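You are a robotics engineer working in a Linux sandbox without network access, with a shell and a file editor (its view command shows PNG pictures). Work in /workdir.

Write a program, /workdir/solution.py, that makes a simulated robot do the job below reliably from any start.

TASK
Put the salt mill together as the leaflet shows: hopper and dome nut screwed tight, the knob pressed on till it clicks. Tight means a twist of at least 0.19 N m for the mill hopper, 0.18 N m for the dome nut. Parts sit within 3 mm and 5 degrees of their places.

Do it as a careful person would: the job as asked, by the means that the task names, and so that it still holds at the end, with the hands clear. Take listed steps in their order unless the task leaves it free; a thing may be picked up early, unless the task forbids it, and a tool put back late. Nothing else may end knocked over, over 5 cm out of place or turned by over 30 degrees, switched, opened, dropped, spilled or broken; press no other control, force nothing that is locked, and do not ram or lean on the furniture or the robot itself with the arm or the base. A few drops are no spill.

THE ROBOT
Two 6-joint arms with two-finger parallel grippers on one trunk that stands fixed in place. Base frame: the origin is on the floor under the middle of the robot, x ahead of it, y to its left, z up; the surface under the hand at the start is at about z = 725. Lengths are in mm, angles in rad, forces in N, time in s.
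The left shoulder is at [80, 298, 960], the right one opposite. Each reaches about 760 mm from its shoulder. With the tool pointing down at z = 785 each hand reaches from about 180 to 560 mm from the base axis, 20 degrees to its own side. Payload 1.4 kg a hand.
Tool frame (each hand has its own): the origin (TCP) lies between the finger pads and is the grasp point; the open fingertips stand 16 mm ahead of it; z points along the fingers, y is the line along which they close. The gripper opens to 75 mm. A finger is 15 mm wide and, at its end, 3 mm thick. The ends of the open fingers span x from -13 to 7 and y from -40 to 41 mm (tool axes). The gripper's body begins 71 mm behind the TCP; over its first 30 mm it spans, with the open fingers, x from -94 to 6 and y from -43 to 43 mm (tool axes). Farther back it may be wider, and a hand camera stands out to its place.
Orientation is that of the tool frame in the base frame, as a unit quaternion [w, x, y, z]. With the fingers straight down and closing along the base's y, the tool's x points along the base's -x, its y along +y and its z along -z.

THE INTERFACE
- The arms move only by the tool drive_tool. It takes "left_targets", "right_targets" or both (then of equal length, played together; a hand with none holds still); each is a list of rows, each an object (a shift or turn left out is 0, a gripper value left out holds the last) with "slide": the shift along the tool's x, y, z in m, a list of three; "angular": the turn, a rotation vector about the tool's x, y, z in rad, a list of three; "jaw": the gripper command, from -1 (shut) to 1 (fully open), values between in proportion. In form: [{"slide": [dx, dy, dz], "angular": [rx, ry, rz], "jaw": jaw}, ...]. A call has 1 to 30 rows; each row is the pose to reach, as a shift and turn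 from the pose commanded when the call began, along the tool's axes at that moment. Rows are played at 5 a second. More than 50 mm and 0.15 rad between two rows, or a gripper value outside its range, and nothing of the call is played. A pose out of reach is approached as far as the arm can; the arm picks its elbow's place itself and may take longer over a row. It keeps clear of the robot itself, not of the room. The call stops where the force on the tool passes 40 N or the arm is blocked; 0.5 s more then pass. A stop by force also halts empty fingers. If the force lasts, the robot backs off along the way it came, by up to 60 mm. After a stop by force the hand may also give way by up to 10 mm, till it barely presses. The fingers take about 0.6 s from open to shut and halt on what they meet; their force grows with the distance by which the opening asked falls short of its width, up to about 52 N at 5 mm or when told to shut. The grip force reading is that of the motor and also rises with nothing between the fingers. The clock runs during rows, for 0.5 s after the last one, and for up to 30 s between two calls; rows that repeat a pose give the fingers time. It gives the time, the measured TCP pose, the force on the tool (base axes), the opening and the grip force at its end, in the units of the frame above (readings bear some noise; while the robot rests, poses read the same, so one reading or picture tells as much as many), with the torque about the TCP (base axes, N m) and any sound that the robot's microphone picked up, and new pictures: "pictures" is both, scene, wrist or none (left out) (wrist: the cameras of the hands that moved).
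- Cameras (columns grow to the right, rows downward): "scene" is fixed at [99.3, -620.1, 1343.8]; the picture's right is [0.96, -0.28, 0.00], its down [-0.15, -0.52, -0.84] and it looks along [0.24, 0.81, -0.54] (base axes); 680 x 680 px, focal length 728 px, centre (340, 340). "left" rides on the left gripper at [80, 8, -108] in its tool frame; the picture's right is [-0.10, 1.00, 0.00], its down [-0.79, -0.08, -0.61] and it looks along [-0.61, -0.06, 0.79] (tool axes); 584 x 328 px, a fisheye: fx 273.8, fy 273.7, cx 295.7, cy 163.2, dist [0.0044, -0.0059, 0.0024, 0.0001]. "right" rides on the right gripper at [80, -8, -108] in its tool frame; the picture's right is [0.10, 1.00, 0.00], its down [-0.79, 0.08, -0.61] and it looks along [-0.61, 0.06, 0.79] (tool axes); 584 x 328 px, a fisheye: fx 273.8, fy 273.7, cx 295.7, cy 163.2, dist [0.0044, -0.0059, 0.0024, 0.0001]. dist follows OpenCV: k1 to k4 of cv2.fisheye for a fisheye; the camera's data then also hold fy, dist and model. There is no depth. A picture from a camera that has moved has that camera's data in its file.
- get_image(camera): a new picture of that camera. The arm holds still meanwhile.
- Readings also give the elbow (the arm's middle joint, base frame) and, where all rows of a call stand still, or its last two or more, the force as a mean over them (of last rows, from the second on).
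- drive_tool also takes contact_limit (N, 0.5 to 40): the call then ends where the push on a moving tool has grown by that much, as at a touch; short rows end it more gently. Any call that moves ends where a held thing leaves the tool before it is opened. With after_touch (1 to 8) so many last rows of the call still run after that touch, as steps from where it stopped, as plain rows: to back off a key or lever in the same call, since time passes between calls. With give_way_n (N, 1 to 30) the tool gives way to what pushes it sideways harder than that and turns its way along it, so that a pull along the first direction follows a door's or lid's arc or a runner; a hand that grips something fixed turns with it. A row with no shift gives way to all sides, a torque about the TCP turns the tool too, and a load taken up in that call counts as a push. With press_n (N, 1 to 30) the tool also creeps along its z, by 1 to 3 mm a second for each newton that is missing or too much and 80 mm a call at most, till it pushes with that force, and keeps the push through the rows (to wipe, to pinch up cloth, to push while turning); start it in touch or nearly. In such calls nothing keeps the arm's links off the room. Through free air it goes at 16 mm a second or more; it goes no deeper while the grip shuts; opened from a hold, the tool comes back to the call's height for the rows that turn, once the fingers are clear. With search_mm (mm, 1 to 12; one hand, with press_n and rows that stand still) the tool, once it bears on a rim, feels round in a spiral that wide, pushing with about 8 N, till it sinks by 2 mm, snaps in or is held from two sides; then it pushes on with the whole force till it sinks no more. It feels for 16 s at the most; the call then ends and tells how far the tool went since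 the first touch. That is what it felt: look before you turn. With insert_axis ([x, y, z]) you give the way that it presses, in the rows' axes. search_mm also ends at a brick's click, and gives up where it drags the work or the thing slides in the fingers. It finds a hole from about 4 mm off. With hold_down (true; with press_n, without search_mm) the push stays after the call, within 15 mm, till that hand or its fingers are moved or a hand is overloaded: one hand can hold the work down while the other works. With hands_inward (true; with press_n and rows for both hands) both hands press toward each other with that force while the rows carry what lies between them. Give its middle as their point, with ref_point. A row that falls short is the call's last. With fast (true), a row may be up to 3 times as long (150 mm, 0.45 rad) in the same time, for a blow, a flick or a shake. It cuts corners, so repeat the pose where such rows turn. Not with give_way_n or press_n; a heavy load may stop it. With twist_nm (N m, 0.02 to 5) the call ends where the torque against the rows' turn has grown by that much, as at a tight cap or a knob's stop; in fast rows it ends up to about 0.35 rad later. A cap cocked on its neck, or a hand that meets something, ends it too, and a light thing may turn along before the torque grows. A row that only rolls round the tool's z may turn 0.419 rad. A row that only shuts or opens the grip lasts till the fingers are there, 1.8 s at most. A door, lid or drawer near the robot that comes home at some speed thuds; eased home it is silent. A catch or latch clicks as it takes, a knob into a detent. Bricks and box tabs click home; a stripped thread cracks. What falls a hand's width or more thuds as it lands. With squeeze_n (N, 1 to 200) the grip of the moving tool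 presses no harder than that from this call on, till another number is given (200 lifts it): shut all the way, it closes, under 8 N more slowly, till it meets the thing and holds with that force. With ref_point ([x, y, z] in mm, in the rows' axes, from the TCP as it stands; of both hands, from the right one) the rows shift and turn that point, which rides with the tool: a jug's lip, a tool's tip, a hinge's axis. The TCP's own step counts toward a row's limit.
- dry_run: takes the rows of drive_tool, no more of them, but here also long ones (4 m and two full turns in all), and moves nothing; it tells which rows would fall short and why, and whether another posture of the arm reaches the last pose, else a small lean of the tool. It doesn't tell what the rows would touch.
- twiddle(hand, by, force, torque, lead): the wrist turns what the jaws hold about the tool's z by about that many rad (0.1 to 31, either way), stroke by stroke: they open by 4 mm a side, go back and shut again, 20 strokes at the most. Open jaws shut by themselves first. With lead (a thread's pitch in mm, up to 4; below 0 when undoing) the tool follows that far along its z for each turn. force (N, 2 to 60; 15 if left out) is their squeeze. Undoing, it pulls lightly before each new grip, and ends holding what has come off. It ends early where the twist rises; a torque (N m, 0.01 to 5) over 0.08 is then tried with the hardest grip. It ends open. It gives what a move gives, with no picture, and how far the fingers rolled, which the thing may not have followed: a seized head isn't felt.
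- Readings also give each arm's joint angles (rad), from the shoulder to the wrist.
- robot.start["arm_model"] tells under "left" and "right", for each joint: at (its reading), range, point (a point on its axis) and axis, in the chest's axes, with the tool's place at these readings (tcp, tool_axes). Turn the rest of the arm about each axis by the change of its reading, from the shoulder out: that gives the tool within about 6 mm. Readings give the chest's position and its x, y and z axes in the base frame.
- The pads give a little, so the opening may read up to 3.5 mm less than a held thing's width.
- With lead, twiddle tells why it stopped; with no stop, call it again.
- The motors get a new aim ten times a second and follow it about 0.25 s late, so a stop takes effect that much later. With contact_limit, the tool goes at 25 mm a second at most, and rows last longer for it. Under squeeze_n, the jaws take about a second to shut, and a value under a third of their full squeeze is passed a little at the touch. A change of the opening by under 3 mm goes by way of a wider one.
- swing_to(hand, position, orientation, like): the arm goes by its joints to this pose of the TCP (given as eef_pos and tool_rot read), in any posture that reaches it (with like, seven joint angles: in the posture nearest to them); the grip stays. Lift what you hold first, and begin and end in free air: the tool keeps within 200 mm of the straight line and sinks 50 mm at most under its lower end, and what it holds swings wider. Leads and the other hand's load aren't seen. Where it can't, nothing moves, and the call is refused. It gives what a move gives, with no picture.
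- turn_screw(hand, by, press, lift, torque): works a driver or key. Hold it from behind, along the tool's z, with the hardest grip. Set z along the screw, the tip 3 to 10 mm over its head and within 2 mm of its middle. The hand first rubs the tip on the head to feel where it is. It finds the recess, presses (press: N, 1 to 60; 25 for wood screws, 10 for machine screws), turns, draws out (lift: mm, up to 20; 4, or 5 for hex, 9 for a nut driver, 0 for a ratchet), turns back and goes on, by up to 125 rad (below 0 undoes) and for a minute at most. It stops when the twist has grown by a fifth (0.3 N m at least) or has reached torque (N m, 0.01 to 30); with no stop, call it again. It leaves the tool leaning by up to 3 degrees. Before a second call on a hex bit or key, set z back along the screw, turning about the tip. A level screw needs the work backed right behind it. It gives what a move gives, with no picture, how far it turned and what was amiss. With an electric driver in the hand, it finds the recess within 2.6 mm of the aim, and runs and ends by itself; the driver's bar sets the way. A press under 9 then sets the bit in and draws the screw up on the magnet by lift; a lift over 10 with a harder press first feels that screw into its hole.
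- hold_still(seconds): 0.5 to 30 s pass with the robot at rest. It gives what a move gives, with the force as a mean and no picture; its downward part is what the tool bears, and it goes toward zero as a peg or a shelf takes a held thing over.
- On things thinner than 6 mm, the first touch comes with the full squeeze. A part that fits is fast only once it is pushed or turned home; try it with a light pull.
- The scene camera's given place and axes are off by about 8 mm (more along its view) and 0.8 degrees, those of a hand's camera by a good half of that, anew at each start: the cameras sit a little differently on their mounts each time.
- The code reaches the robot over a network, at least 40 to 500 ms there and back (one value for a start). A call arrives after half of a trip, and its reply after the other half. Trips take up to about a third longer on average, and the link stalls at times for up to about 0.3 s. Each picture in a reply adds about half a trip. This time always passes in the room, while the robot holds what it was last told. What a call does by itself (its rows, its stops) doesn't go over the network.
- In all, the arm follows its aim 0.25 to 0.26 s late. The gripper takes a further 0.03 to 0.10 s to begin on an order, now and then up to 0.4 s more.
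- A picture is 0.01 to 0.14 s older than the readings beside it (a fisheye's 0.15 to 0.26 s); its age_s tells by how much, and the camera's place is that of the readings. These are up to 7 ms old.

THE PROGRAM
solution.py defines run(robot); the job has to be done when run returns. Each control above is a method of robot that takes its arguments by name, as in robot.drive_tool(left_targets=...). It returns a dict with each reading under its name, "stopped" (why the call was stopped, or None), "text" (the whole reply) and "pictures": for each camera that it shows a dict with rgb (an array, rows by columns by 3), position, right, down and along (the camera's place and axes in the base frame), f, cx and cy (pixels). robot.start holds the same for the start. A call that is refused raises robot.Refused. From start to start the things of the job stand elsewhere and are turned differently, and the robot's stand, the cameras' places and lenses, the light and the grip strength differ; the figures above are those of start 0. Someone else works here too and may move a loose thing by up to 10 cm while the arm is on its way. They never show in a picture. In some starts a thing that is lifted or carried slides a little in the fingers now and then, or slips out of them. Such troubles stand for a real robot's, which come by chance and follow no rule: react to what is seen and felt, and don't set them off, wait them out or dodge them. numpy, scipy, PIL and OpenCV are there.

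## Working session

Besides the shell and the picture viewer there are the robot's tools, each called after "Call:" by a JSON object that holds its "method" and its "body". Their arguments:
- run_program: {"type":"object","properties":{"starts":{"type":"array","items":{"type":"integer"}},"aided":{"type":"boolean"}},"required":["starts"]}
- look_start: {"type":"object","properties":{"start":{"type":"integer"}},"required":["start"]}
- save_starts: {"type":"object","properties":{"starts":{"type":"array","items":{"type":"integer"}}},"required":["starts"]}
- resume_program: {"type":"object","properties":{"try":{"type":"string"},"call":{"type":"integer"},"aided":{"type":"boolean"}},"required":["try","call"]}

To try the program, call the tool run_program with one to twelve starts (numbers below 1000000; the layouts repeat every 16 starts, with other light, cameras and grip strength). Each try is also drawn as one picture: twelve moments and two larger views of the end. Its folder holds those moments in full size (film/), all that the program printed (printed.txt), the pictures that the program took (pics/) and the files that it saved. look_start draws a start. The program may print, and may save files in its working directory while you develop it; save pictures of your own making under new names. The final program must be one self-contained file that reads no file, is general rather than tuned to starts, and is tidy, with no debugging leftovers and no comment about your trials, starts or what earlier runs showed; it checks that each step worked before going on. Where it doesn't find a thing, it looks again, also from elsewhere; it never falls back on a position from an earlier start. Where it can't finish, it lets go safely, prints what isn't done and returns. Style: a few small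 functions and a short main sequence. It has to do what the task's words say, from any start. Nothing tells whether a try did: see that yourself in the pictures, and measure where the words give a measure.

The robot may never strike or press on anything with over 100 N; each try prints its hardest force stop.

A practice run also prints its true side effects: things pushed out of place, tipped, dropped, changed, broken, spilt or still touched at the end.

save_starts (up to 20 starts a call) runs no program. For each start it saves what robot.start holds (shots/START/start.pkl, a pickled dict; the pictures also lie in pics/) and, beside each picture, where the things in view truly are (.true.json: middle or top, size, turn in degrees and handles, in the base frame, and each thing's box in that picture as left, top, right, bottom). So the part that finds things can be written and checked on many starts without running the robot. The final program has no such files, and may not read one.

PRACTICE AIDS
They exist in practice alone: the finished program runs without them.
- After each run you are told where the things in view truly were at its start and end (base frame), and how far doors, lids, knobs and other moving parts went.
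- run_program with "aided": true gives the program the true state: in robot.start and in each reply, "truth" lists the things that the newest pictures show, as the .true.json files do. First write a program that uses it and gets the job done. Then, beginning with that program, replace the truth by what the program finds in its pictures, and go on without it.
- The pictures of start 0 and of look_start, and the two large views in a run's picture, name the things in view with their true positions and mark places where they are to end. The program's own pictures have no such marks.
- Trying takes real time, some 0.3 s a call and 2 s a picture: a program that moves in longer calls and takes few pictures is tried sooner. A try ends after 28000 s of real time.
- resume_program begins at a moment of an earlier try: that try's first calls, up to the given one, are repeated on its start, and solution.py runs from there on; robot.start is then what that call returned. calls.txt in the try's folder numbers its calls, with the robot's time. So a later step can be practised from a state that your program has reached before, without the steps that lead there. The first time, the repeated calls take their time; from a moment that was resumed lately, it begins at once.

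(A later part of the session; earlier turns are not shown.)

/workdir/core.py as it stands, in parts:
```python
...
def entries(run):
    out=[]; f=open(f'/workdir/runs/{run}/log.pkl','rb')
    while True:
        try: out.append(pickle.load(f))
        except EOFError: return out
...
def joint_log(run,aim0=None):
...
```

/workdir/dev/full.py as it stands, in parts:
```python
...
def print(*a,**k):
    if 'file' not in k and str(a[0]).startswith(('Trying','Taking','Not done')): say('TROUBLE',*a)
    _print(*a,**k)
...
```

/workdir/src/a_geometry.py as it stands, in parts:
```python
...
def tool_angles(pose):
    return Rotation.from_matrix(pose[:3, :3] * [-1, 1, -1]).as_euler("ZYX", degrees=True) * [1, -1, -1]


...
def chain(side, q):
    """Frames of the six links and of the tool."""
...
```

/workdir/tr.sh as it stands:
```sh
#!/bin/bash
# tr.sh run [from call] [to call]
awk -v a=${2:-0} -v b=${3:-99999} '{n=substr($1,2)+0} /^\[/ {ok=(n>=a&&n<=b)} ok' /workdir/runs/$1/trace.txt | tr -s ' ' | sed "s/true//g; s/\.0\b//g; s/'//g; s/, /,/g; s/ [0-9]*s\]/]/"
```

View /workdir/runs/021_start24/film.png

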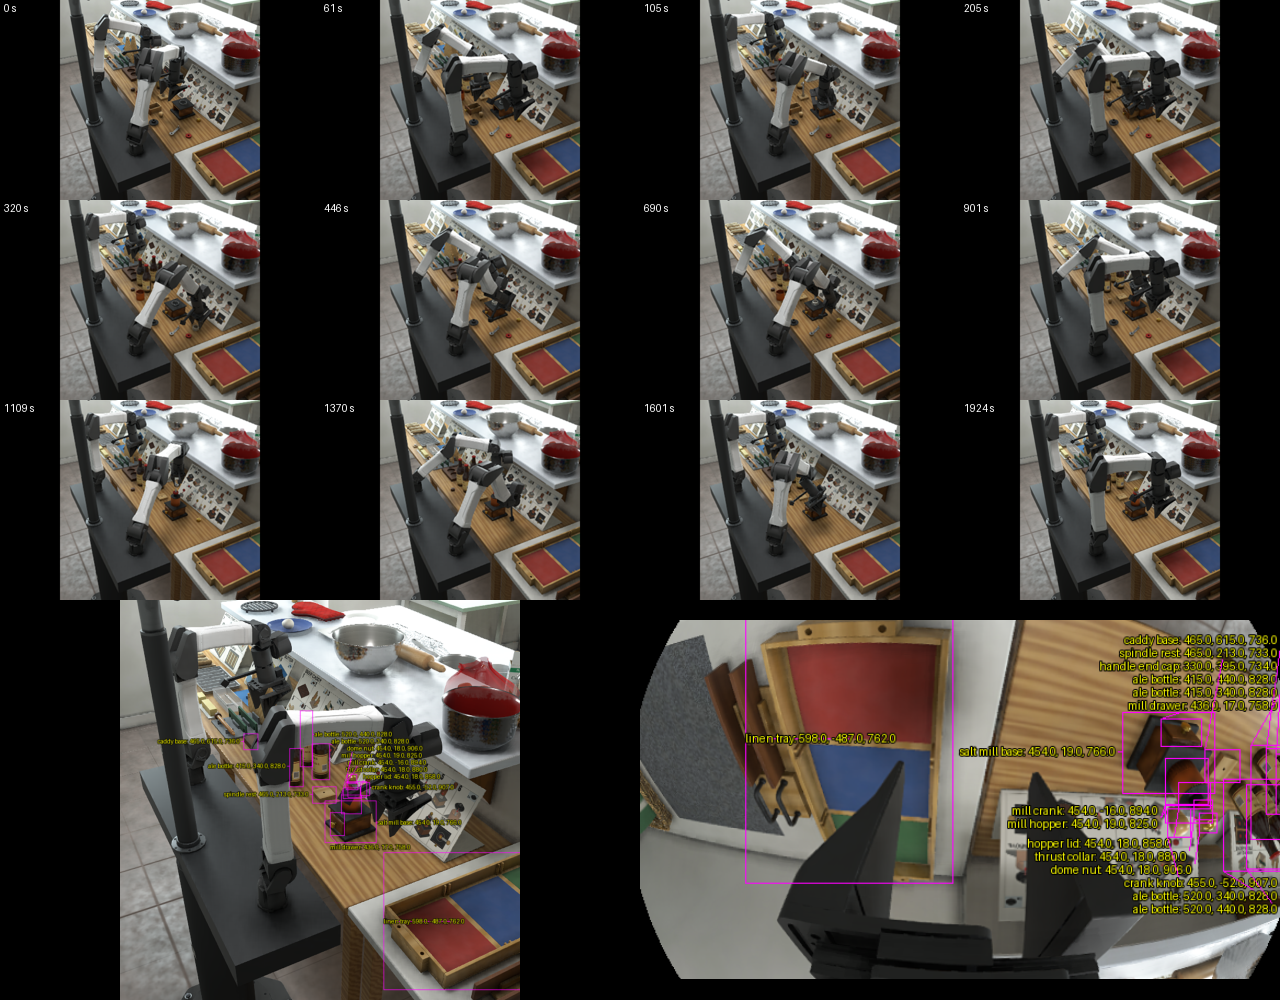

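```bash
cd /workdir && for s in 17 18 21 27; do echo "== $s"; ./tr.sh 021_start$s 51 | cut -c1-190 | head -48; done
```

```text
== 17
[51] CHECKPOINT find the parts call 51 real 341 cpu 49
[53] measure knob 1 q0.15 d [2.4 2.7 0.9] r [-0. 0. 0.] at [434.2 -46.4 725.9] -0 sup [72] ([435,18] y173 t0 z725)
[53] TROUBLE Trying to put the drawer in: the knob is not where it was seen
[84] measure base 1 q0.69 d [-0.8 -0.2 -0.2] r [-0. 0. -0.] at [556.9 -53.2 725.1] -1 sup [157,155,209,155,138,113] ([550,-45] y-90 t0 z725)
[86] measure knob 1 q0.78 d [ 0.4 2.1 -0.4] r [-0. -0. 0.] at [443.1 13.7 724.6] 0 sup [89] ([435,18] y173 t0 z725)
[90] grip knob 1 q0.65 d [0. 0.9 0.5] r [-0. -0.2 0. ] at [444.2 13.1 725.8] -0 sup [52] ([436,18] y174 t2 z725)
[97] measure knob 1 q0.80 d [-1.9 -0.3 0.7] r [-0. 0. -0.] at [361.2 132.1 725.7] -0 sup [95] ([352,137] y145 t0 z725)
[100] measure drawer 1 q0.58 d [-0.1 -1.4 -1. ] r [ 0. -0. -0.3] at [474.2 92.4 724. ] 103 sup [54] ([468,89] y14 t0 z725)
[104] grip drawer 1 q0.45 d [ 1. -0.3 1.4] r [ 0.1 -0.3 0. ] at [476.8 93.2 724.6] 103 sup [56] ([470,89] y14 t0 z725)
[104] grip drawer 1 q0.43 d [ 1. -0.3 1.3] r [ 0.2 -0.3 0. ] at [476.8 93.2 724.6] 103 sup [56] ([470,89] y14 t0 z725)
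[111] measure drawer 1 q0.64 d [ 3. 0.1 -1.7] r [0. 0. 0.3] at [443.1 119.1 723.3] 151 sup [18] ([442,120] y62 t0 z725)
[113] measure drawer 1 q0.62 d [-2.8 1. 0.6] r [0. 0. 0.1] at [440.3 120.1 725.6] 151 sup [19] ([442,120] y62 t0 z725)
[123] grip drawer 1 q0.51 d [1.2 0.1 0.3] r [-0.2 0.1 -0. ] at [442. 119.9 725.1] 151 sup [8] ([443,121] y62 t0 z725)
[130] measure drawer 1 q0.58 d [ 2.4 -1.2 -1.6] r [0. 0. 0.2] at [443.1 116.5 723.4] 150 sup [22] ([442,118] y61 t0 z725)
[132] measure drawer 1 q0.56 d [-0. -0.2 -1.4] r [ 0. 0. -0.1] at [443. 116.3 723.6] 150 sup [21] ([442,118] y61 t0 z725)
[136] grip drawer 1 q0.54 d [-1.5 1.6 1.9] r [0.1 0.1 0.1] at [442.5 119.1 724.9] 150 sup [7] ([443,120] y62 t0 z725)
[143] measure drawer 1 q0.52 d [ 1.3 0.1 -0.3] r [0. 0. 0.3] at [443.2 119.1 724.7] 151 sup [21] ([444,120] y62 t0 z725)
[143] TROUBLE Trying to put the drawer in: the drawer is out of reach
[173] measure base 1 q0.71 d [ 0.1 -0. 0.2] r [-0. 0. 0.] at [557. -53.2 725.2] -1 sup [174,219,143,156,127,116] ([550,-45] y-90 t0 z725)
[176] measure drawer 1 q0.57 d [ 0.3 -0.6 -0.4] r [ 0. 0. -0.1] at [443.3 119. 724.6] 151 sup [16] ([444,120] y62 t0 z725)
[181] grip drawer 1 q0.46 d [-0.6 1.2 0.9] r [ 0.1 0.2 -0.3] at [443.2 120. 725. ] 150 sup [7] ([444,121] y62 t0 z725)
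[188] measure drawer 1 q0.56 d [ 1.6 -0.2 -1.1] r [0. 0. 0.2] at [442.2 118.9 723.9] 151 sup [17] ([442,120] y62 t0 z725)
[190] measure drawer 1 q0.54 d [-0.5 0.2 -0.6] r [ 0. 0. -0.] at [441.7 119.1 724.4] 151 sup [22] ([442,120] y62 t0 z725)
[195] grip drawer 1 q0.49 d [-0.5 1. 1.5] r [0. 0.1 0.1] at [442. 120.6 725.4] 151 sup [5] ([443,121] y62 t0 z725)
[202] measure drawer 1 q0.64 d [-1. 1.1 1.1] r [ 0. -0. 0.2] at [439.2 119.1 726.1] 150 sup [19] ([442,119] y61 t0 z725)
[204] measure drawer 1 q0.55 d [ 2.2 -1.1 -0.6] r [ 0. 0. -0.1] at [441.3 118. 724.4] 150 sup [16] ([442,119] y61 t0 z725)
[209] grip drawer 1 q0.46 d [0.3 0.6 1.4] r [ 0. -0. 0.1] at [442.3 119.1 725.1] 150 sup [8] ([443,120] y61 t0 z725)
[216] measure drawer 1 q0.71 d [-1.3 0.9 1. ] r [ 0. -0. 0.2] at [437.9 119.8 726. ] 150 sup [18] ([440,119] y61 t0 z725)
[216] TROUBLE Trying to put the drawer in: the drawer is out of reach
[243] measure base 1 q0.67 d [-0.1 -0. 0.2] r [-0. -0. 0.1] at [556.9 -53.2 725.2] -1 sup [175,197,160,152,120,165] ([550,-45] y-90 t0 z725)
[246] measure drawer 1 q0.56 d [ 1.3 -1.1 -1.1] r [ 0. 0. -0.2] at [440.7 118.2 723.9] 150 sup [15] ([440,119] y61 t0 z725)
[251] grip drawer 1 q0.49 d [-1. 1.3 2.1] r [ 0.1 0.1 -0. ] at [440. 119.3 725.2] 150 sup [10] ([440,120] y61 t0 z725)
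[258] measure drawer 1 q0.59 d [ 1.5 -0.8 -1.8] r [0. 0. 0.1] at [441.6 118.1 723.2] 150 sup [14] ([441,119] y61 t0 z725)
[260] measure drawer 1 q0.53 d [-0.6 -0.2 -1. ] r [0. 0. 0.] at [441. 118. 724.] 150 sup [20] ([441,119] y61 t0 z725)
[268] grip drawer 1 q0.50 d [-1. 1.3 2. ] r [-0. 0.2 -0.1] at [440.5 118.6 725.6] 150 sup [8] ([441,119] y61 t0 z725)
[275] measure drawer 1 q0.64 d [-0.7 1.4 0.9] r [ 0. -0. 0.4] at [441. 120. 725.9] 151 sup [14] ([443,120] y62 t0 z725)
[277] measure drawer 1 q0.53 d [ 1.7 -1.3 -0.4] r [0. 0. 0.] at [442.6 118.7 724.6] 151 sup [19] ([443,120] y62 t0 z725)
[281] grip drawer 1 q0.47 d [-0.6 1. 1.5] r [0.1 0.1 0.1] at [443. 120.2 725.4] 151 sup [8] ([444,121] y62 t0 z725)
[288] measure drawer 1 q0.59 d [ 1.4 -1. -1.2] r [0. 0. 0.1] at [440.3 115. 723.8] 150 sup [13] ([440,116] y61 t0 z725)
[288] TROUBLE Trying to put the drawer in: the drawer is out of reach
[288] TROUBLE Not done: put the drawer in
[289] END real 1007 cpu 119
== 18
[51] CHECKPOINT find the parts call 51 real 379 cpu 52
[54] measure hopper 1 q0.15 d [-5.3 -0.4 0.2] r [-0. -0. -0.] at [387.7 13.4 725.2] 0 sup [102] ([484,21] y122 t0 z725)
[54] TROUBLE Trying to put the drawer in: the hopper is not where it was seen
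[81] measure base 1 q0.68 d [-0.8 -0. -0.3] r [-0. 0. -0.] at [592.9 18.2 725.1] 1 sup [154,161,179,221,131,129] ([600,5] y-90 t0 z725)
[84] measure hopper 1 q0.85 d [ 1.6 -2.2 -1.8] r [-0. -0. 0.] at [478.8 29.9 723.2] 0 sup [84] ([484,21] y122 t0 z725)
[89] grip hopper 1 q0.74 d [ 1.5 -0.2 1.6] r [-0.2 -0.1 0. ] at [480.2 29.9 723.8] 0 sup [65] ([485,22] y122 t0 z725)
[96] measure hopper 1 q0.73 d [ 1.5 0.1 -2.6] r [-0. -0. 0.] at [413.3 241.3 722.4] 0 sup [18] ([424,234] y152 t0 z725)
[98] measure drawer 1 q0.61 d [ 0.7 0.5 -0.5] r [-0. -0. -0.6] at [455.6 114.1 724.5] 8 sup [49] ([452,102] y-83 t0 z725)
[105] grip drawer 1 q0.49 d [-1.9 0.9 1.7] r [ 0.1 -0.5 -0.2] at [454.5 116.2 725.1] 8 sup [14] ([452,105] y-84 t0 z725)
[108] measure base 1 q0.48 d [ 0.1 -0.3 -0.3] r [-0. 0. 0.1] at [592.9 18. 724.7] 1 sup [22] ([600,5] y-90 t0 z725)
[108] grip drawer 1 q0.61 d [-0.3 -0. 0.5] r [ 0.1 -0.3 0. ] at [476.4 17.8 778.8] 2 sup [22] ([471,8] y-90 t1 z778)
[112] rear [drawer] [-53.4,-4.1,13.9] ([496,7] y-98 t0 z737)
[113] rear [drawer] [-45.5,-4.9,13.2] ([504,2] y-92 t3 z737)
[116] measure base 1 q0.56 d [ 1.2 0.2 -0.7] r [-0. 0. -0.] at [594.1 18.2 724.3] 1 sup [19] ([600,5] y-90 t0 z725)
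[116] grip drawer 1 q0.62 d [ 0.1 -0. 0.1] r [-0.1 -0.4 0. ] at [477.4 16.9 775.7] 1 sup [19] ([472,6] y-90 t1 z775)
[119] rear [drawer] [-52.4,3.8,14.8] ([499,4] y-82 t0 z737)
[120] rear [drawer] [-45.3,2.2,11.9] ([505,6] y-88 t1 z737)
[123] measure base 1 q0.50 d [-1.4 -0.1 -0.7] r [-0. 0. -0.3] at [592.7 18.1 724.3] 1 sup [23] ([600,5] y-90 t0 z725)
[123] grip drawer 1 q0.59 d [1.7 0.2 1.7] r [-0.1 -4.1 0.5] at [480.6 15.9 778.7] 2 sup [23] ([474,5] y-90 t3 z775)
[127] rear [drawer] [-52.7,-4,14.6] ([497,10] y-98 t1 z737)
[128] rear [drawer] [-45.5,-3.7,14.4] ([504,4] y-92 t4 z737)
[131] measure base 1 q0.54 d [-0.2 0.1 -0.4] r [-0. 0. -0.9] at [592.5 18.2 724.6] 0 sup [22] ([600,5] y-90 t0 z725)
[131] grip drawer 1 q0.60 d [-0. 0. 0.1] r [-0. -0.3 -0. ] at [476.7 16.7 777.3] 1 sup [22] ([472,6] y-91 t1 z776)
[134] rear [drawer] [-51.3,3.5,14.7] ([499,5] y-83 t0 z737)
[135] rear [drawer] [-45.8,0.3,11] ([503,7] y-90 t1 z737)
[136] TROUBLE Trying to put the drawer in: the drawer does not enter its bay
[145] measure drawer 1 q0.63 d [ 2.4 -0.6 -0.6] r [-0. 0. -0.6] at [429.8 138. 724.4] -30 sup [26] ([429,136] y-122 t0 z725)
[170] measure base 1 q0.66 d [0.7 0.1 0.4] r [-0. 0. 1.2] at [593.2 18.2 725. ] 1 sup [224,164,238,125,141,37] ([600,5] y-90 t0 z725)
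[173] measure drawer 1 q0.62 d [ 0.9 -0.4 -1.1] r [-0. -0. -0.8] at [430.5 138.2 723.9] -31 sup [14] ([429,136] y-122 t0 z725)
[179] TROUBLE Trying to put the drawer in: the fingers missed the drawer
[206] measure base 1 q0.66 d [-0.1 -0. 0.1] r [-0. 0. -0.1] at [593.1 18.2 725.1] 1 sup [172,185,186,232,144,152] ([600,5] y-90 t0 z725)
[209] measure drawer 1 q0.67 d [ 1.3 -0.9 -1. ] r [-0. -0. -0.6] at [432.5 140.1 724. ] -32 sup [22] ([431,139] y-123 t0 z725)
[215] TROUBLE Trying to put the drawer in: the fingers missed the drawer
[215] TROUBLE Not done: put the drawer in
[216] END real 975 cpu 112
== 21
[51] CHECKPOINT find the parts call 51 real 366 cpu 51
[51] TROUBLE Trying to put the drawer in: the drawer is out of reach
[79] measure base 1 q0.66 d [-1.2 0.1 -0.6] r [-0. -0. -0.] at [490.1 2.2 724.4] -1 sup [182,186,213,246,145,171] ([500,5] y-90 t0 z725)
[79] TROUBLE Trying to put the drawer in: the drawer is out of reach
[107] measure base 1 q0.66 d [-0.1 -0. -0.7] r [-0. -0. -0.] at [490. 2.2 724.3] -1 sup [207,243,182,164,142,168] ([500,5] y-90 t0 z725)
[107] TROUBLE Trying to put the drawer in: the drawer is out of reach
[135] measure base 1 q0.66 d [ 0. 0. -0.8] r [-0. -0. -0.] at [490. 2.2 724.2] -1 sup [198,147,193,239,163,192] ([500,5] y-90 t0 z725)
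[135] TROUBLE Trying to put the drawer in: the drawer is out of reach
[135] TROUBLE Not done: put the drawer in
[136] END real 689 cpu 99
== 27
[51] CHECKPOINT find the parts call 51 real 353 cpu 51
[53] measure drawer 1 q0.55 d [1.2 0.9 0.9] r [ 0. -0. -0.6] at [366.2 87.6 725.9] -4 sup [68] ([352,90] y-93 t0 z725)
[61] grip drawer 1 q0.47 d [-0.1 0.7 0.7] r [-0.3 -0.2 0.2] at [365.4 88.5 726.5] -4 sup [38] ([352,91] y-93 t0 z725)
[63] STOPPED stopped in row 9 (right hand): the held thing left the tool; the commanded pose is now the measured one
[64] TROUBLE Trying to put the drawer in: stopped in row 9 (right hand): the held thing left the tool; the commanded pose is now the measured one
[93] measure base 1 q0.63 d [-0.3 -0.3 -0.1] r [ 0. 0. -0.1] at [450.3 -47.5 725. ] -0 sup [208,174,237,184,157,139] ([450,-45] y-90 t0 z725)
[94] EXTRA right hand out of reach,approached as far as the arm can row 22 (row 22: the arm would meet the robots body; short by 10 mm and 0 rad)
[95] measure drawer 1 q0.61 d [0.3 0.3 1.3] r [ 0. -0. 0.2] at [327.3 8.6 726.3] 4 sup [59] ([314,9] y-86 t0 z725)
[96] EXTRA right hand out of reach,approached as far as the arm can row 2 (row 2: the arm would meet the robots body; short by 12 mm and 0 rad)
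[97] EXTRA right hand out of reach,approached as far as the arm can row 12 (row 12: the arm would meet the robots body; short by 3 mm and 0 rad)
[99] EXTRA right hand out of reach,approached as far as the arm can row 1 (row 1: the arm would meet the robots body; short by 4 mm and 0 rad)
[106] TROUBLE Trying to put the drawer in: the fingers missed the drawer
[134] measure base 1 q0.63 d [-0. -0.1 0.1] r [ 0. 0. -0.] at [450.3 -47.6 725.1] -0 sup [177,198,234,192,162,157] ([450,-45] y-90 t0 z725)
[135] EXTRA right hand out of reach,approached as far as the arm can row 17 (row 17: the arm would meet the robots body; short by 9 mm and 0.035 rad)
[136] measure drawer 1 q0.58 d [-0.2 0.7 1.7] r [ 0. -0. -0.2] at [326.8 8.9 726.7] 3 sup [52] ([314,9] y-86 t0 z725)
[137] EXTRA right hand out of reach,approached as far as the arm can row 1 (row 1: the arm would meet the robots body; short by 10 mm and 0.035 rad)
[138] EXTRA right hand out of reach,approached as far as the arm can row 9 (row 9: the arm would meet the robots body; short by 6 mm and 0 rad)
[139] EXTRA right hand out of reach,approached as far as the arm can row 1 (row 1: the arm would meet the robots body; short by 12 mm and 0.017 rad)
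[147] TROUBLE Trying to put the drawer in: the fingers missed the drawer
[175] measure base 1 q0.62 d [-0.1 0.2 0.1] r [ 0. 0. -0.] at [450.2 -47.4 725.1] -0 sup [226,144,226,216,138,201] ([450,-45] y-90 t0 z725)
[176] EXTRA right hand out of reach,approached as far as the arm can row 16 (row 16: the arm would meet the robots body; short by 11 mm and 0.052 rad)
[177] measure drawer 1 q0.57 d [-0.2 0.9 1.6] r [ 0. -0. 0.1] at [326.8 9.2 726.6] 3 sup [58] ([314,9] y-86 t0 z725)
[178] EXTRA right hand out of reach,approached as far as the arm can row 1 (row 1: the arm would meet the robots body; short by 11 mm and 0.035 rad)
[179] EXTRA right hand out of reach,approached as far as the arm can row 11 (row 11: the arm would meet the robots body; short by 6 mm and 0 rad)
[180] EXTRA right hand out of reach,approached as far as the arm can row 1 (row 1: the arm would meet the robots body; short by 17 mm and 0.035 rad)
[181] EXTRA right hand out of reach,approached as far as the arm can row 2 (row 2: the arm would meet the robots body; short by 3 mm and 0 rad)
[188] TROUBLE Trying to put the drawer in: the fingers missed the drawer
[188] TROUBLE Not done: put the drawer in
[189] EXTRA right hand out of reach,approached as far as the arm can row 16 (row 16: joint 4 at its end (1 is at the shoulder); short by 9 mm and 0.017 rad)
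[189] END real 799 cpu 104
```

```bash
cd /workdir && sh_() { ./tr.sh 021_start$1 $2 $3 | sed 's/ r \[[^]]*\]//; s/ sup \[[^]]*\]//' | cut -c1-150; }; echo == 19; sh_ 19 52 138; echo == 26; sh_ 26 52 140;  echo == 20; sh_ 20 52 214; echo == 16; sh_ 16 52 105; sh_ 16 969
```

```text
== 19
[54] measure drawer 1 q0.62 d [ 0.2 0.9 -0.4] at [386.8 121.2 724.6] -2 ([377,130] y-90 t0 z725)
[58] grip drawer 1 q0.58 d [-1.1 1.2 1.8] at [386.2 122.1 725.6] -2 ([378,131] y-90 t0 z725)
[61] measure base 1 q0.53 d [-0.8 0. 0.6] at [494.1 -7.2 725.6] -1 ([500,5] y-90 t0 z725)
[61] grip drawer 1 q0.64 d [ 0.2 -0.1 -0. ] at [380.8 -5. 779.3] -1 ([375,5] y-90 t1 z778)
[64] rear [drawer] [-54.5,-5,13.2] ([396,7] y-98 t1 z737)
[65] rear [drawer] [-47,-3,9.7] ([405,4] y-93 t2 z737)
[68] measure base 1 q0.58 d [ 0.8 -0.3 0.4] at [494.9 -7.5 725.4] -2 ([500,5] y-90 t0 z725)
[68] grip drawer 1 q0.61 d [ 1.4 -0.3 1.2] at [382.2 -2.3 776.9] -2 ([376,7] y-90 t1 z774)
[71] rear [drawer] [-53.8,3.1,13] ([398,0] y-82 t1 z737)
[72] rear [drawer] [-26.6,0.2,13.9] ([424,5] y-91 t1 z737)
[73] rear [drawer] [-12.2,0.6,12.9] ([439,5] y-91 t2 z737)
[77] CHECKPOINT put the drawer in call 77 real 429 cpu 53
[80] measure base 1 q0.56 d [ 0.5 -0.3 0.1] at [495.3 -7.8 725.1] -1 ([500,5] y-90 t0 z725)
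[80] drawer drawer 1 q0.59 d [13.3 -0.7 1.1] at [437.4 -6.6 738. ] -2 ([436,5] y-91 t4 z733)
[84] pushed [drawer] [-8,6.2,-4.9] ([475,4] y-90 t0 z737)
[87] measure base 1 q0.58 d [ 0.1 -0.5 -0.1] at [495.4 -8.3 724.9] -0 ([500,5] y-89 t0 z725)
[87] drawer drawer 1 q0.61 d [ 0. -0.4 1.4] at [479.9 -8.6 737.8] -0 ([474,4] y-88 t0 z737)
[91] pushed [drawer] [5.8,-1.5,-2.3] ([482,4] y-89 t0 z737)
[94] measure base 1 q0.64 d [-0.2 0.3 -0. ] at [495.2 -8. 725. ] -1 ([500,5] y-89 t0 z725)
[94] drawer drawer 1 q0.63 d [ 8.5 -0.3 0.9] at [488.2 -8.2 737.3] -0 ([482,4] y-89 t0 z737)
[98] pushed [drawer] [5.4,-1,-1.6] ([482,4] y-89 t0 z737)
[99] TROUBLE Trying to push the drawer home: the drawer does not go home
[127] measure base 1 q0.61 d [-1.2 -0.1 0.3] at [494.1 -8.1 725.3] -1 ([500,5] y-89 t0 z725)
[130] measure base 1 q0.67 d [1.2 0.1 0.2] at [495.2 -8. 725.2] -1 ([500,5] y-89 t0 z725)
[130] drawer drawer 1 q0.64 d [13.6 -0.3 0.6] at [483.2 -8. 738. ] -1 ([482,4] y-89 t0 z737)
[134] pushed [drawer] [6,0.8,-2] ([482,4] y-89 t0 z737)
[137] measure base 1 q0.66 d [-0.1 0. 0.1] at [495.1 -8. 725.1] -1 ([500,5] y-89 t0 z725)
[137] drawer drawer 1 q0.61 d [ 9.9 -0.4 1.6] at [489.5 -8.2 737.9] -1 ([482,4] y-89 t0 z737)
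[138] CHECKPOINT push the drawer home call 138 real 628 cpu 73
== 26
[53] measure drawer 1 q0.55 d [-0.8 0.3 -0.4] at [338.9 111.5 724.6] 161 ([351,113] y73 t0 z725)
[60] grip drawer 1 q0.49 d [ 2.3 -0.7 -0.5] at [340.1 110.3 723.8] 161 ([351,113] y73 t0 z725)
[67] measure drawer 1 q0.59 d [-0.6 3.5 -1.7] at [333.4 225.1 723.3] -90 ([331,241] y-178 t0 z725)
[70] measure drawer 1 q0.45 d [ 0.2 -4.3 -2.4] at [333.5 220.7 722.6] -90 ([331,241] y-178 t0 z725)
[76] grip drawer 1 q0.35 d [ 2.3 0.7 -0.7] at [335.5 221.3 721.5] -86 ([331,240] y-177 t2 z724)
[76] grip drawer 1 q0.50 d [ 1.2 -2.1 2.1] at [334.5 218.6 724.3] -88 ([331,240] y-177 t2 z724)
[79] measure base 1 q0.49 d [-0.1 -0.3 -0.6] at [499.5 95.5 724.4] -1 ([500,105] y-90 t0 z725)
[79] grip drawer 1 q0.62 d [-2.2 0.4 1.4] at [379.4 99.5 780.4] -1 ([369,106] y-90 t2 z780)
[82] rear [drawer] [-53.1,-4.8,12.9] ([396,107] y-98 t1 z737)
[83] rear [drawer] [-44.5,-3.2,8.5] ([405,104] y-94 t0 z737)
[86] measure base 1 q0.52 d [-0.7 0.3 -0.6] at [498.8 95.8 724.4] -2 ([500,105] y-90 t0 z725)
[86] grip drawer 1 q0.62 d [ 2.4 -0.7 1.9] at [385.1 99.4 777.3] -2 ([373,106] y-91 t3 z775)
[89] rear [drawer] [-53.5,3.7,13.9] ([395,102] y-83 t1 z737)
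[90] rear [drawer] [-36.1,-0.6,13.8] ([411,105] y-92 t3 z737)
[91] rear [drawer] [-9.1,-0.4,13.6] ([438,105] y-91 t2 z737)
[95] CHECKPOINT put the drawer in call 95 real 477 cpu 59
[98] measure base 1 q0.58 d [ 1.6 -0. -0.6] at [500.5 95.8 724.4] -1 ([500,105] y-90 t0 z725)
[98] drawer drawer 1 q0.64 d [-3.4 0.4 0.3] at [449. 97.2 736.4] -2 ([436,105] y-91 t4 z733)
[102] pushed [drawer] [-7,6.9,-5.5] ([473,104] y-88 t0 z737)
[105] measure base 1 q0.60 d [ 0.4 -0.4 -0.6] at [500.9 95.4 724.4] -0 ([500,104] y-90 t0 z725)
[105] drawer drawer 1 q0.55 d [ 6.9 -0.4 0.3] at [482.2 95.2 736.2] -0 ([472,104] y-88 t0 z737)
[109] pushed [drawer] [-10.6,5.7,-4.5] ([479,104] y-88 t0 z737)
[112] measure base 1 q0.58 d [ 0.2 -0.4 -1. ] at [501.1 95.1 724. ] -0 ([500,104] y-90 t0 z725)
[112] drawer drawer 1 q0.57 d [14.1 -0.6 0.5] at [489.7 94.6 736.1] -0 ([478,104] y-88 t0 z737)
[116] pushed [drawer] [-8.4,3.9,-5.5] ([481,104] y-89 t0 z737)
[117] TROUBLE Trying to push the drawer home: the drawer does not go home
== 20
[54] measure lid 1 q0.68 d [ 0.5 -0.1 -0.5] at [355.6 79.7 724.5] 0 ([366,82] y-85 t0 z725)
[58] grip lid 1 q0.67 d [ 2.2 -1.6 -0.4] at [358.1 78.3 723.2] -0 ([366,82] y-86 t0 z725)
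[65] measure lid 1 q0.69 d [-1.2 1.5 -0.5] at [310.2 31.8 724.5] 0 ([320,33] y-85 t0 z725)
[67] measure collar 1 q0.72 d [ 1.2 0.1 -1.5] at [357.6 155.3 723.5] 0 ([366,157] y-31 t0 z725)
[73] grip collar 1 q0.76 d [1.9 0.5 1.3] at [359.5 157.1 723.5] 0 ([367,159] y-31 t1 z725)
[75] EXTRA left hand out of reach,approached as far as the arm can row 11 (row 11: the arm would meet the robots body; short by 24 mm and 0.052 rad)
[76] EXTRA left hand out of reach,approached as far as the arm can row 1 (row 1: the arm would meet the robots body; short by 27 mm and 0.035 rad)
[77] EXTRA left hand out of reach,approached as far as the arm can row 1 (row 1: the arm would meet the robots body; short by 33 mm and 0.035 rad)
[78] EXTRA heard thud
[79] EXTRA left hand out of reach,approached as far as the arm can row 2 (row 2: the arm would meet the robots body; short by 6 mm and 0 rad)
[79] EXTRA heard thud,thud
[80] measure collar 1 q0.00 d [-0.8 0.8 -0. ] at [235.1 325.3 725. ] 0 ([242,326] y-8 t0 z0)
[81] EXTRA left hand out of reach,approached as far as the arm can row 2 (row 2: the arm would meet the robots body; short by 16 mm and 0.017 rad)
[82] measure drawer 1 q0.52 d [-1.1 -1.2 -0.8] at [365.3 283.1 724.2] 52 ([366,278] y-38 t0 z725)
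[83] EXTRA left hand out of reach,approached as far as the arm can row 1 (row 1: the arm would meet the robots body; short by 32 mm and 0.122 rad)
[84] EXTRA left hand out of reach,approached as far as the arm can row 1 (row 1: the arm would meet the robots body; short by 40 mm and 0.122 rad)
[86] EXTRA left hand out of reach,approached as far as the arm can row 1 (row 1: the arm would meet the robots body; short by 21 mm and 0.035 rad)
[94] EXTRA left hand out of reach,approached as far as the arm can row 2 (row 2: the arm would meet the robots body; short by 29 mm and 0.07 rad)
[94] TROUBLE Trying to put the drawer in: the fingers missed the drawer
[121] measure base 1 q0.66 d [-0.7 -0. -1. ] at [490.2 151. 724. ] -1 ([500,155] y-90 t0 z725)
[124] measure drawer 1 q0.61 d [-0.4 1.1 -1. ] at [365.7 285.1 724. ] 51 ([366,278] y-38 t0 z725)
[133] grip drawer 1 q0.55 d [-1. 0.1 2.3] at [364.5 285.8 725.1] 51 ([366,278] y-39 t0 z725)
[136] measure base 1 q0.49 d [ 0.8 -0.3 -1. ] at [491. 150.7 724. ] -1 ([500,155] y-90 t0 z725)
[136] grip drawer 1 q0.55 d [ 0.2 -0.2 0.1] at [374.2 151. 776. ] -1 ([372,154] y-90 t1 z775)
[140] rear [drawer] [-53.7,-5.3,14.2] ([396,156] y-98 t1 z737)
[141] rear [drawer] [-46,-4.2,9.4] ([405,152] y-92 t0 z737)
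[144] measure base 1 q0.46 d [-0.2 0. -1.1] at [490.8 150.7 723.9] -1 ([500,155] y-90 t0 z725)
[144] grip drawer 1 q0.62 d [ 1.7 -0.1 2.2] at [380.1 154. 778.8] -1 ([376,157] y-90 t4 z774)
[147] rear [drawer] [-51.3,3.5,14.3] ([399,151] y-82 t0 z737)
[148] rear [drawer] [-29.5,0,14.3] ([420,155] y-91 t1 z737)
[149] rear [drawer] [-10.9,0.2,14.2] ([439,155] y-91 t2 z737)
[153] CHECKPOINT put the drawer in call 153 real 654 cpu 75
[156] measure base 1 q0.63 d [ 0.5 0.7 -0.8] at [491.3 151.4 724.2] -1 ([500,155] y-90 t0 z725)
[156] drawer drawer 1 q0.62 d [13.5 -0.7 1.7] at [434.9 152. 737.4] -1 ([437,155] y-91 t4 z733)
[160] pushed [drawer] [-9.9,6,-6.7] ([476,154] y-90 t0 z737)
[163] measure base 1 q0.61 d [ 0.3 -0.1 -0.8] at [491.6 151.3 724.2] -1 ([500,155] y-90 t0 z725)
[163] drawer drawer 1 q0.64 d [-8.8 -0.4 -0.1] at [477.2 151.1 735.6] -0 ([475,155] y-88 t0 z737)
[167] pushed [drawer] [-12.9,4.7,-6.6] ([479,155] y-89 t0 z737)
[170] measure base 1 q0.62 d [ 0.2 0. -0.9] at [491.8 151.3 724.1] -1 ([500,155] y-90 t0 z725)
[170] drawer drawer 1 q0.59 d [-5.8 -0.6 0.4] at [480.4 150.8 736.1] -0 ([478,155] y-89 t0 z737)
[174] pushed [drawer] [-12.9,4.4,-6.7] ([479,155] y-89 t0 z737)
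[175] TROUBLE Trying to push the drawer home: the drawer does not go home
[203] measure base 1 q0.63 d [-1.5 -0.3 -0.9] at [490.3 151. 724.1] -1 ([500,155] y-90 t0 z725)
[206] measure base 1 q0.64 d [ 2. -0.1 -1.3] at [492.3 150.9 723.7] -1 ([500,155] y-90 t0 z725)
[206] drawer drawer 1 q0.56 d [ 2.7 -0.7 0.5] at [479.4 150.4 735.8] -1 ([479,155] y-88 t0 z737)
[210] pushed [drawer] [5.1,-0.2,-1.5] ([482,154] y-90 t0 z737)
[213] measure base 1 q0.67 d [ 0.3 -0.2 -1.1] at [492.6 150.7 723.9] -1 ([500,155] y-90 t0 z725)
[213] drawer drawer 1 q0.63 d [ 9.6 -0.6 1.9] at [486.6 150.3 737. ] -1 ([482,154] y-90 t0 z737)
[214] CHECKPOINT push the drawer home call 214 real 853 cpu 96
== 16
[54] measure dome nut 1 q0.87 d [ 0.9 -1.7 -0.9] at [282. 30.5 724.1] 0 ([294,32] y-20 t0 z725)
[59] grip dome nut 1 q0.76 d [ 1.9 -2. -2.1] at [283.9 27.6 721.9] 0 ([295,32] y-20 t1 z725)
[66] measure dome nut 1 q0.79 d [-0.1 2.4 -0.9] at [307.2 -49. 724.1] 0 ([319,-47] y-20 t0 z725)
[68] measure drawer 1 q0.52 d [0.8 1.6 0.6] at [278.1 254.2 725.6] -74 ([287,266] y-164 t0 z725)
[74] grip drawer 1 q0.54 d [1. 0. 0.5] at [276.7 252.9 725.1] -74 ([286,265] y-164 t0 z725)
[78] measure base 1 q0.47 d [ 1.1 -0.1 -0.7] at [437.6 55.5 724.3] 1 ([450,55] y-90 t0 z725)
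[78] grip drawer 1 q0.57 d [ 0.6 -0. -0.1] at [320.8 55. 777.3] -0 ([321,54] y-91 t1 z776)
[81] rear [drawer] [-53.1,-4.4,13.7] ([346,57] y-98 t1 z737)
[82] rear [drawer] [-44.9,-4,9.4] ([355,51] y-93 t0 z737)
[85] measure base 1 q0.51 d [ 0. 0. -0.8] at [437.6 55.5 724.2] 0 ([450,55] y-90 t0 z725)
[85] grip drawer 1 q0.60 d [ 1.3 -0.1 1.9] at [324.1 54.9 777.5] 0 ([324,54] y-90 t3 z773)
[88] rear [drawer] [-53.5,3.7,13.2] ([346,49] y-81 t0 z737)
[89] rear [drawer] [-26.8,0.3,16.2] ([372,54] y-90 t0 z740)
[90] rear [drawer] [-7.7,0.7,13.2] ([391,54] y-90 t1 z737)
[94] CHECKPOINT put the drawer in call 94 real 492 cpu 56
[97] measure base 1 q0.61 d [ 0.4 0.1 -1.2] at [438.1 55.6 723.8] 0 ([450,55] y-90 t0 z725)
[97] drawer drawer 1 q0.56 d [ 5. -0.2 0.1] at [386.4 55. 735.4] -0 ([389,55] y-90 t4 z734)
[99] EXTRA right hand out of reach,approached as far as the arm can row 1 (row 1: the arm would meet the robots body; short by 14 mm and 0.017 rad)
[101] pushed [drawer] [-40.8,6.5,-37.2] ([389,55] y-90 t4 z734)
[104] measure base 1 q0.61 d [-1.1 0.2 -1. ] at [437. 55.7 724. ] 0 ([450,55] y-90 t0 z725)
[104] drawer drawer 1 q0.36 d [-1.1 -0.1 -0.4] at [430.2 55.7 735.1] 0 ([389,55] y-90 t4 z734)
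[105] CHECKPOINT push the drawer home call 105 real 532 cpu 59
[969] measure base 8 q0.57 d [-0.3 0.5 -1.8] at [392.5 27.5 723.2] -2 ([404,25] y-91 t0 z725)
[969] measure crank 2 q0.63 d [-1.2 -0.4 0.1] at [391.4 27.1 882.2] -92 ([401,-9] y-94 t0 z884)
[970] CHECKPOINT point the crank as the leaflet shows call 970 real 3596 cpu 225
[972] EXTRA right hand out of reach,approached as far as the arm can row 14 (row 14: the arm would meet the robots body; short by 5 mm and 0 rad)
[973] measure base 1 q0.57 d [-0.8 -2. -0.8] at [391.8 25.5 724.2] -2 ([404,25] y-91 t0 z725)
[973] drawer drawer 1 q0.43 d [ 5.7 -0.1 0.2] at [391.9 25.6 735.7] -2 ([341,26] y-92 t4 z733)
[974] CHECKPOINT see that the drawer has stayed home call 974 real 3609 cpu 227
[975] END real 3613 cpu 227
```

```bash
cd /workdir && ls runs/021_start20/film runs/021_start20/pics | head -30; python3 - <<'E'
from core import *
import re
rows=[]
for run in sorted(glob.glob('runs/021_*')):
    run=run.split('/')[1]
    for j in joint_log(run):
        r=j['e']['reply']
        for k in r:
            if 'out of reach' in k:
                m=re.findall(r'row (\d+): ([^;]*); short by (\d+) mm',str(r[k]))
                for row,why,s in m:
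                    a=j['aims'][int(row)-1]; P=chain(j['side'],a)
                    rows.append((run[-2:],j['n'],j['side'],why[:30],s,P[6][:3,3].round(),tool_angles(P[6]).round(),a.round(2)))
print(len(rows))
import collections; print(collections.Counter(r[3] for r in rows))
for r in [r for r in rows if 'body' in r[3]][::2]: print(*r[:3],*r[4:])
E
```

```text
runs/021_start20/film:
00_0s.png
01_44s.png
02_99s.png
03_162s.png
04_236s.png
05_346s.png
06_480s.png
07_666s.png
08_911s.png
09_1065s.png
10_1243s.png
11_1386s.png

runs/021_start20/pics:
000_left.json
000_left.png
000_right.json
000_right.png
000_scene.json
000_scene.png
006_left.json
006_left.png
009_left.json
009_left.png
011_left.json
011_left.png
014_left.json
014_left.png
016_left.json
0
Counter()
```

```bash
cd /workdir && cat > reach.py <<'E'
from core import *
import re
def shorts(pat):
  rows=[]
  for run in sorted(glob.glob('runs/'+pat)):
    run=run.split('/')[1]
    for j in joint_log(run):
        r=j['e']['reply']
        for k in r:
            if 'out of reach' in k:
                m=re.findall(r'row (\d+): ([^;]*); short by (\d+) mm',k+str(r[k]))
                for row,why,s in m:
                    a=j['aims'][int(row)-1]; P=chain(j['side'],a)
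                    rows.append((run[-2:],j['n'],j['side'],why[:40],s,P[6][:3,3].round(),tool_angles(P[6]).round(),a.round(2)))
  return rows
if __name__=='__main__':
    rows=shorts(sys.argv[1]); print(len(rows))
    import collections; print(collections.Counter(r[3] for r in rows))
    for r in [r for r in rows if 'body' in r[3]][::2]: print(*r[:3],*r[4:])
E
python3 - <<'E'
from core import *
for e in entries('021_start27'):
    if e['kind']=='call' and e['n']==96: print({k:v for k,v in e['reply'].items() if k not in('truth','text')}); print(e['reply']['text'][:600])
E
```

```text
{'stopped': None, 'time_s': 245.3, 'left_eef_pos': [296.2, 351.6, 1017.7], 'left_tool_rot': [0.072, -0.016, 0.997, -0.017], 'left_force': [-1.2, -0.3, -0.7], 'left_torque': [-0.09, -0.04, -0.06], 'left_grip_width': 75.2, 'left_grasp_force': 0.1, 'left_joint angles': [-0.223, -0.063, 0.0, 1.721, 1.349, 1.508, -0.187], 'left_elbow': [61.3, 300.7, 1223.0], 'right_eef_pos': [297.1, 9.8, 813.3], 'right_tool_rot': [0.24, -0.037, 0.97, 0.003], 'right_force': [0.8, 0.1, 2.9], 'right_torque': [-0.05, 0.05, 0.06], 'right_grip_width': 74.2, 'right_grasp_force': 0.1, 'right_joint angles': [0.998, 0.466, 0.0, 1.951, 0.428, 1.958, 0.864], 'right_elbow': [134.9, -183.0, 1197.4], 'right hand out of reach, approached as far as the arm can': "row 2 (row 2: the arm would meet the robot's body; short by 12.0 mm and 0.0 rad)", "right joints allow a turn about the tool's z of": [1.047, -2.618], 'chest position': [-0.1, 0.2, 960.0], 'chest axes': [[1.0, 0.0, 0.0], [0.0, 1.0, 0.0], [0.0, 0.0, 1.0]]}
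time_s: 245.3
left_eef_pos: [296.2, 351.6, 1017.7]
left_tool_rot: [0.072, -0.016, 0.997, -0.017]
left_force: [-1.2, -0.3, -0.7]
left_torque: [-0.09, -0.04, -0.06]
left_grip_width: 75.2
left_grasp_force: 0.1
left_joint angles: [-0.223, -0.063, 0.0, 1.721, 1.349, 1.508, -0.187]
left_elbow: [61.3, 300.7, 1223.0]
right_eef_pos: [297.1, 9.8, 813.3]
right_tool_rot: [0.24, -0.037, 0.97, 0.003]
right_force: [0.8, 0.1, 2.9]
right_torque: [-0.05, 0.05, 0.06]
right_grip_width: 74.2
right_grasp_force: 0.1
right_joint angles: [0.998, 0.466, 0.0, 1.951, 0.428, 1.958, 0.864]
right_elbow: [134.9, -183.0, 1197
```

View /workdir/runs/021_start20/film/03_162s.png

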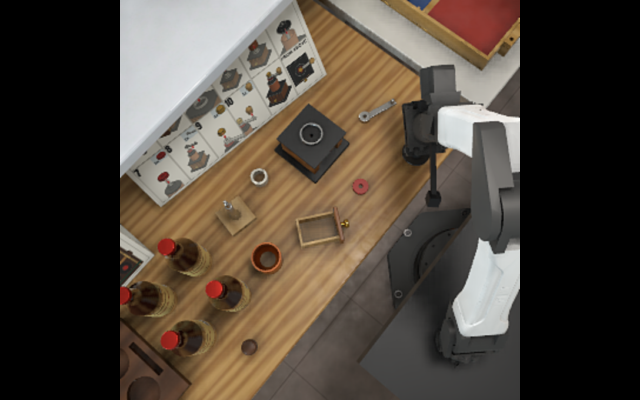

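```bash
cd /workdir && sed -i 's/short by (\\d+) mm/short by ([\\d.]+) mm/' reach.py && python3 reach.py '021_*'
```

```text
44
Counter({"the arm would meet the robot's body": 42, "the arm can't take that pose from this p": 1, 'joint 4 at its end (1 is at the shoulder': 1})
16 99 right 14.0 [307.  58. 798.] [ 4. 31. -1.] [1.06 0.62 1.8  0.39 2.01 0.9 ]
16 972 right 5.0 [302.  36. 807.] [ 2. 31. -0.] [1.04 0.54 1.87 0.42 2.02 0.94]
20 76 left 27.0 [308. 365. 780.] [28. 21. -1.] [-0.23  0.15  2.58  0.05  1.68  0.24]
20 79 left 6.0 [244. 327. 829.] [22. 21.  0.] [-0.12 -0.34  2.74  0.39  1.66  0.25]
20 83 left 32.0 [330. 285. 807.] [44. 25. -1.] [0.15 0.13 2.44 0.32 1.93 0.89]
20 86 left 21.0 [354. 252. 737.] [52. 29.  2.] [0.29 0.45 2.43 0.02 2.03 1.13]
20 224 left 8.0 [298. 324. 769.] [-7. 20. -1.] [-0.1   0.16  2.64  0.01  1.51 -0.22]
23 631 left 6.0 [292. 239. 772.] [-17.  18.  -2.] [ 0.28  0.16  2.61  0.05  1.6  -0.01]
23 634 left 5.0 [291. 237. 735.] [-17.  18.  -2.] [ 0.29  0.34  2.64 -0.15  1.6  -0.01]
23 678 left 8.0 [288. 239. 769.] [-16.  18.  -3.] [0.29 0.17 2.62 0.05 1.62 0.01]
23 681 left 6.0 [288. 238. 734.] [-16.  18.  -3.] [ 0.3   0.34  2.65 -0.15  1.62  0.02]
23 722 left 10.0 [284. 242. 767.] [-16.  17.  -3.] [0.29 0.17 2.63 0.05 1.62 0.01]
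23 725 left 6.0 [282. 236. 731.] [-17.  17.  -2.] [ 0.3   0.35  2.65 -0.15  1.6   0.01]
23 766 left 10.0 [284. 240. 767.] [-16.  17.  -3.] [0.29 0.18 2.62 0.05 1.62 0.01]
23 769 left 6.0 [284. 238. 731.] [-17.  17.  -3.] [ 0.3   0.35  2.65 -0.15  1.62  0.01]
27 96 right 12.0 [295.   6. 782.] [ 4. 27.  2.] [1.   0.54 1.99 0.34 1.97 0.88]
27 99 right 4.0 [296.  -3. 752.] [ 6. 27.  3.] [0.99 0.61 2.03 0.24 1.96 0.84]
27 137 right 10.0 [303.   9. 788.] [ 5. 28.  1.] [0.99 0.53 1.97 0.33 1.96 0.84]
27 139 right 12.0 [295.   6. 754.] [ 4. 28.  2.] [1.01 0.61 2.01 0.24 1.98 0.89]
27 178 right 11.0 [302.   8. 786.] [ 6. 28.  2.] [0.99 0.54 1.98 0.33 1.96 0.84]
27 180 right 17.0 [292.   1. 751.] [ 5. 28.  3.] [1.01 0.62 2.02 0.24 1.98 0.89]
```

```bash
cd /workdir && sh_() { ./tr.sh 021_start$1 $2 $3 | sed 's/ r \[[^]]*\]//; s/ sup \[[^]]*\]//' | grep -v 'watcher' | cut -c1-170; }; echo == 19; sh_ 19 160 290 | head -75; 
```

```text
== 19
[161] measure burr ring 1 q0.69 d [ 1.1 0.1 -0.8] at [520.3 151.1 724.2] -0 ([521,164] y-93 t0 z725)
[168] grip burr ring 1 q0.73 d [0.5 0.8 2.3] at [520.9 153.2 725.2] 0 ([522,166] y-93 t0 z725)
[172] offer [burr ring] [[-42.2,27.2,-0],[97,49.7,-0.2]] -1 ([461,33] y-120 t1 z826)
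[174] measure base 2 q0.49 d [-0.2 0.2 0.5] at [454.7 18.5 725.5] 2 ([460,30] y-86 t0 z725)
[174] grip burr ring 1 q0.63 d [-1.2 0.7 0.6] at [455.6 20.6 826.3] -27 ([461,33] y-120 t1 z826)
[179] measure base 2 q0.50 d [-0.1 0.1 0.6] at [454.5 18.6 725.6] 2 ([460,30] y-86 t0 z725)
[179] grip burr ring 1 q0.64 d [-0. -0. 0.1] at [455.9 18.8 808.6] -28 ([461,31] y-120 t1 z808)
[180] over [burr ring] 82 [0,0,0] [0.9,-0.5,2.5] ([461,30] y-120 t1 z809)
[181] dipped [burr ring,spindle] [-0.6,0.4,-3.6] ([460,31] y-120 t1 z803) ([442,223] y-79 t0 z731)
[182] lowered [burr ring] 1.7 [0.9,-0.4] ([461,30] y-120 t1 z798)
[183] lowered [burr ring] 1.6 [0.9,-0.5] ([461,30] y-120 t1 z798)
[185] measure base 2 q0.48 d [-0.1 -0. 0.6] at [454.5 18.6 725.6] 2 ([460,30] y-86 t0 z725)
[185] grip burr ring 1 q0.59 d [-0.6 0.3 0.3] at [455. 18.3 799.2] -27 ([461,30] y-120 t1 z798)
[190] measure base 2 q0.54 d [ 0.4 -0.7 0.2] at [454.9 17.9 725.2] 3 ([460,30] y-86 t0 z725)
[190] measure burr ring 1 q0.61 d [ 0.8 -1.7 -0.8] at [455.3 16.9 796.8] -27 ([461,30] y-120 t0 z797)
[190] height [burr ring] 71.6 ([461,30] y-120 t0 z797)
[191] CHECKPOINT put the burr ring in call 191 real 773 cpu 82
[194] measure spindle 1 q0.68 d [ 4.4 -0.3 -2.2] at [445.5 212.2 728.8] 9 ([442,223] y-79 t0 z731)
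[200] grip spindle 1 q0.50 d [-0.6 -0.4 2.5] at [444.5 210.9 730.1] 9 ([442,223] y-79 t0 z731)
[203] offer [spindle] [[-42.7,19.3,-0],[81.8,49.6,0.1]] -1 ([456,32] y-117 t1 z832)
[205] measure base 3 q0.60 d [-0.2 0.4 0.8] at [454.6 18.3 725.8] 2 ([460,30] y-86 t0 z725)
[205] grip spindle 1 q0.54 d [-2.5 2.1 0.8] at [449.2 19.9 832.4] -28 ([456,32] y-117 t1 z832)
[211] measure base 3 q0.58 d [-0.3 0.4 0.9] at [454.3 18.7 725.9] 2 ([460,30] y-86 t0 z725)
[211] grip spindle 1 q0.59 d [-1.2 -0.5 -1.4] at [454.5 18.4 807.1] -28 ([461,32] y-117 t1 z809)
[223] over [spindle] 82 [0,0,0] [0.2,-0.1,3.3] ([460,34] y-116 t3 z812)
[224] dipped [spindle,spindle] [-1.1,0.9,-2] ([459,34] y-116 t2 z807) ([459,34] y-116 t2 z807)
[225] again [spindle,spindle] [-1.1,0.8,-2.4] ([459,34] y-116 t2 z807) ([459,34] y-116 t2 z807)
[228] over [spindle] 82 [0,0,0] [0.9,-0.7,3.6] ([461,33] y-116 t3 z812)
[229] dipped [spindle,spindle] [-0.7,-0.1,-2.4] ([460,34] y-116 t2 z807) ([460,34] y-116 t2 z807)
[230] again [spindle,spindle] [-0.8,-0.1,-2.6] ([460,33] y-116 t2 z807) ([460,33] y-116 t2 z807)
[240] measure base 3 q0.56 d [ 0.1 -0. 0.9] at [454.4 18.6 725.9] 2 ([460,30] y-86 t0 z725)
[240] grip spindle 1 q0.49 d [ 1.7 -0.4 1.5] at [462.2 15.8 806.9] -28 ([463,32] y-116 t4 z806)
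[252] over [spindle] 72 [0,0,0] [5.5,-3.5,8.8] ([465,30] y-116 t1 z807)
[253] dipped [spindle,spindle] [5.8,-3.8,8.6] ([465,30] y-116 t1 z807) ([465,30] y-116 t1 z807)
[254] again [spindle,spindle] [5.7,-3.8,8.6] ([465,30] y-116 t1 z807) ([465,30] y-116 t1 z807)
[263] over [spindle] 72 [0,0,0] [5.2,-3.8,8.1] ([465,30] y-116 t1 z806)
[264] dipped [spindle,spindle] [5.5,-4.1,8.3] ([465,30] y-116 t1 z807) ([465,30] y-116 t1 z807)
[265] again [spindle,spindle] [5.7,-4.1,8.4] ([466,30] y-116 t1 z807) ([466,30] y-116 t1 z807)
[274] over [spindle] 72 [0,0,0] [2.1,-1.6,8.4] ([463,31] y-116 t1 z807)
[275] dipped [spindle,spindle] [2.4,-1.8,8.2] ([464,31] y-116 t1 z807) ([464,31] y-116 t1 z807)
[276] again [spindle,spindle] [2.4,-1.9,8.4] ([464,31] y-116 t1 z807) ([464,31] y-116 t1 z807)
[287] measure base 3 q0.57 d [ 0.1 -0.1 0.9] at [454.5 18.5 725.9] 2 ([460,30] y-86 t0 z725)
[287] grip spindle 1 q0.55 d [-0.1 0.1 0.3] at [458.3 17.4 806.8] -27 ([463,31] y-116 t0 z807)
```

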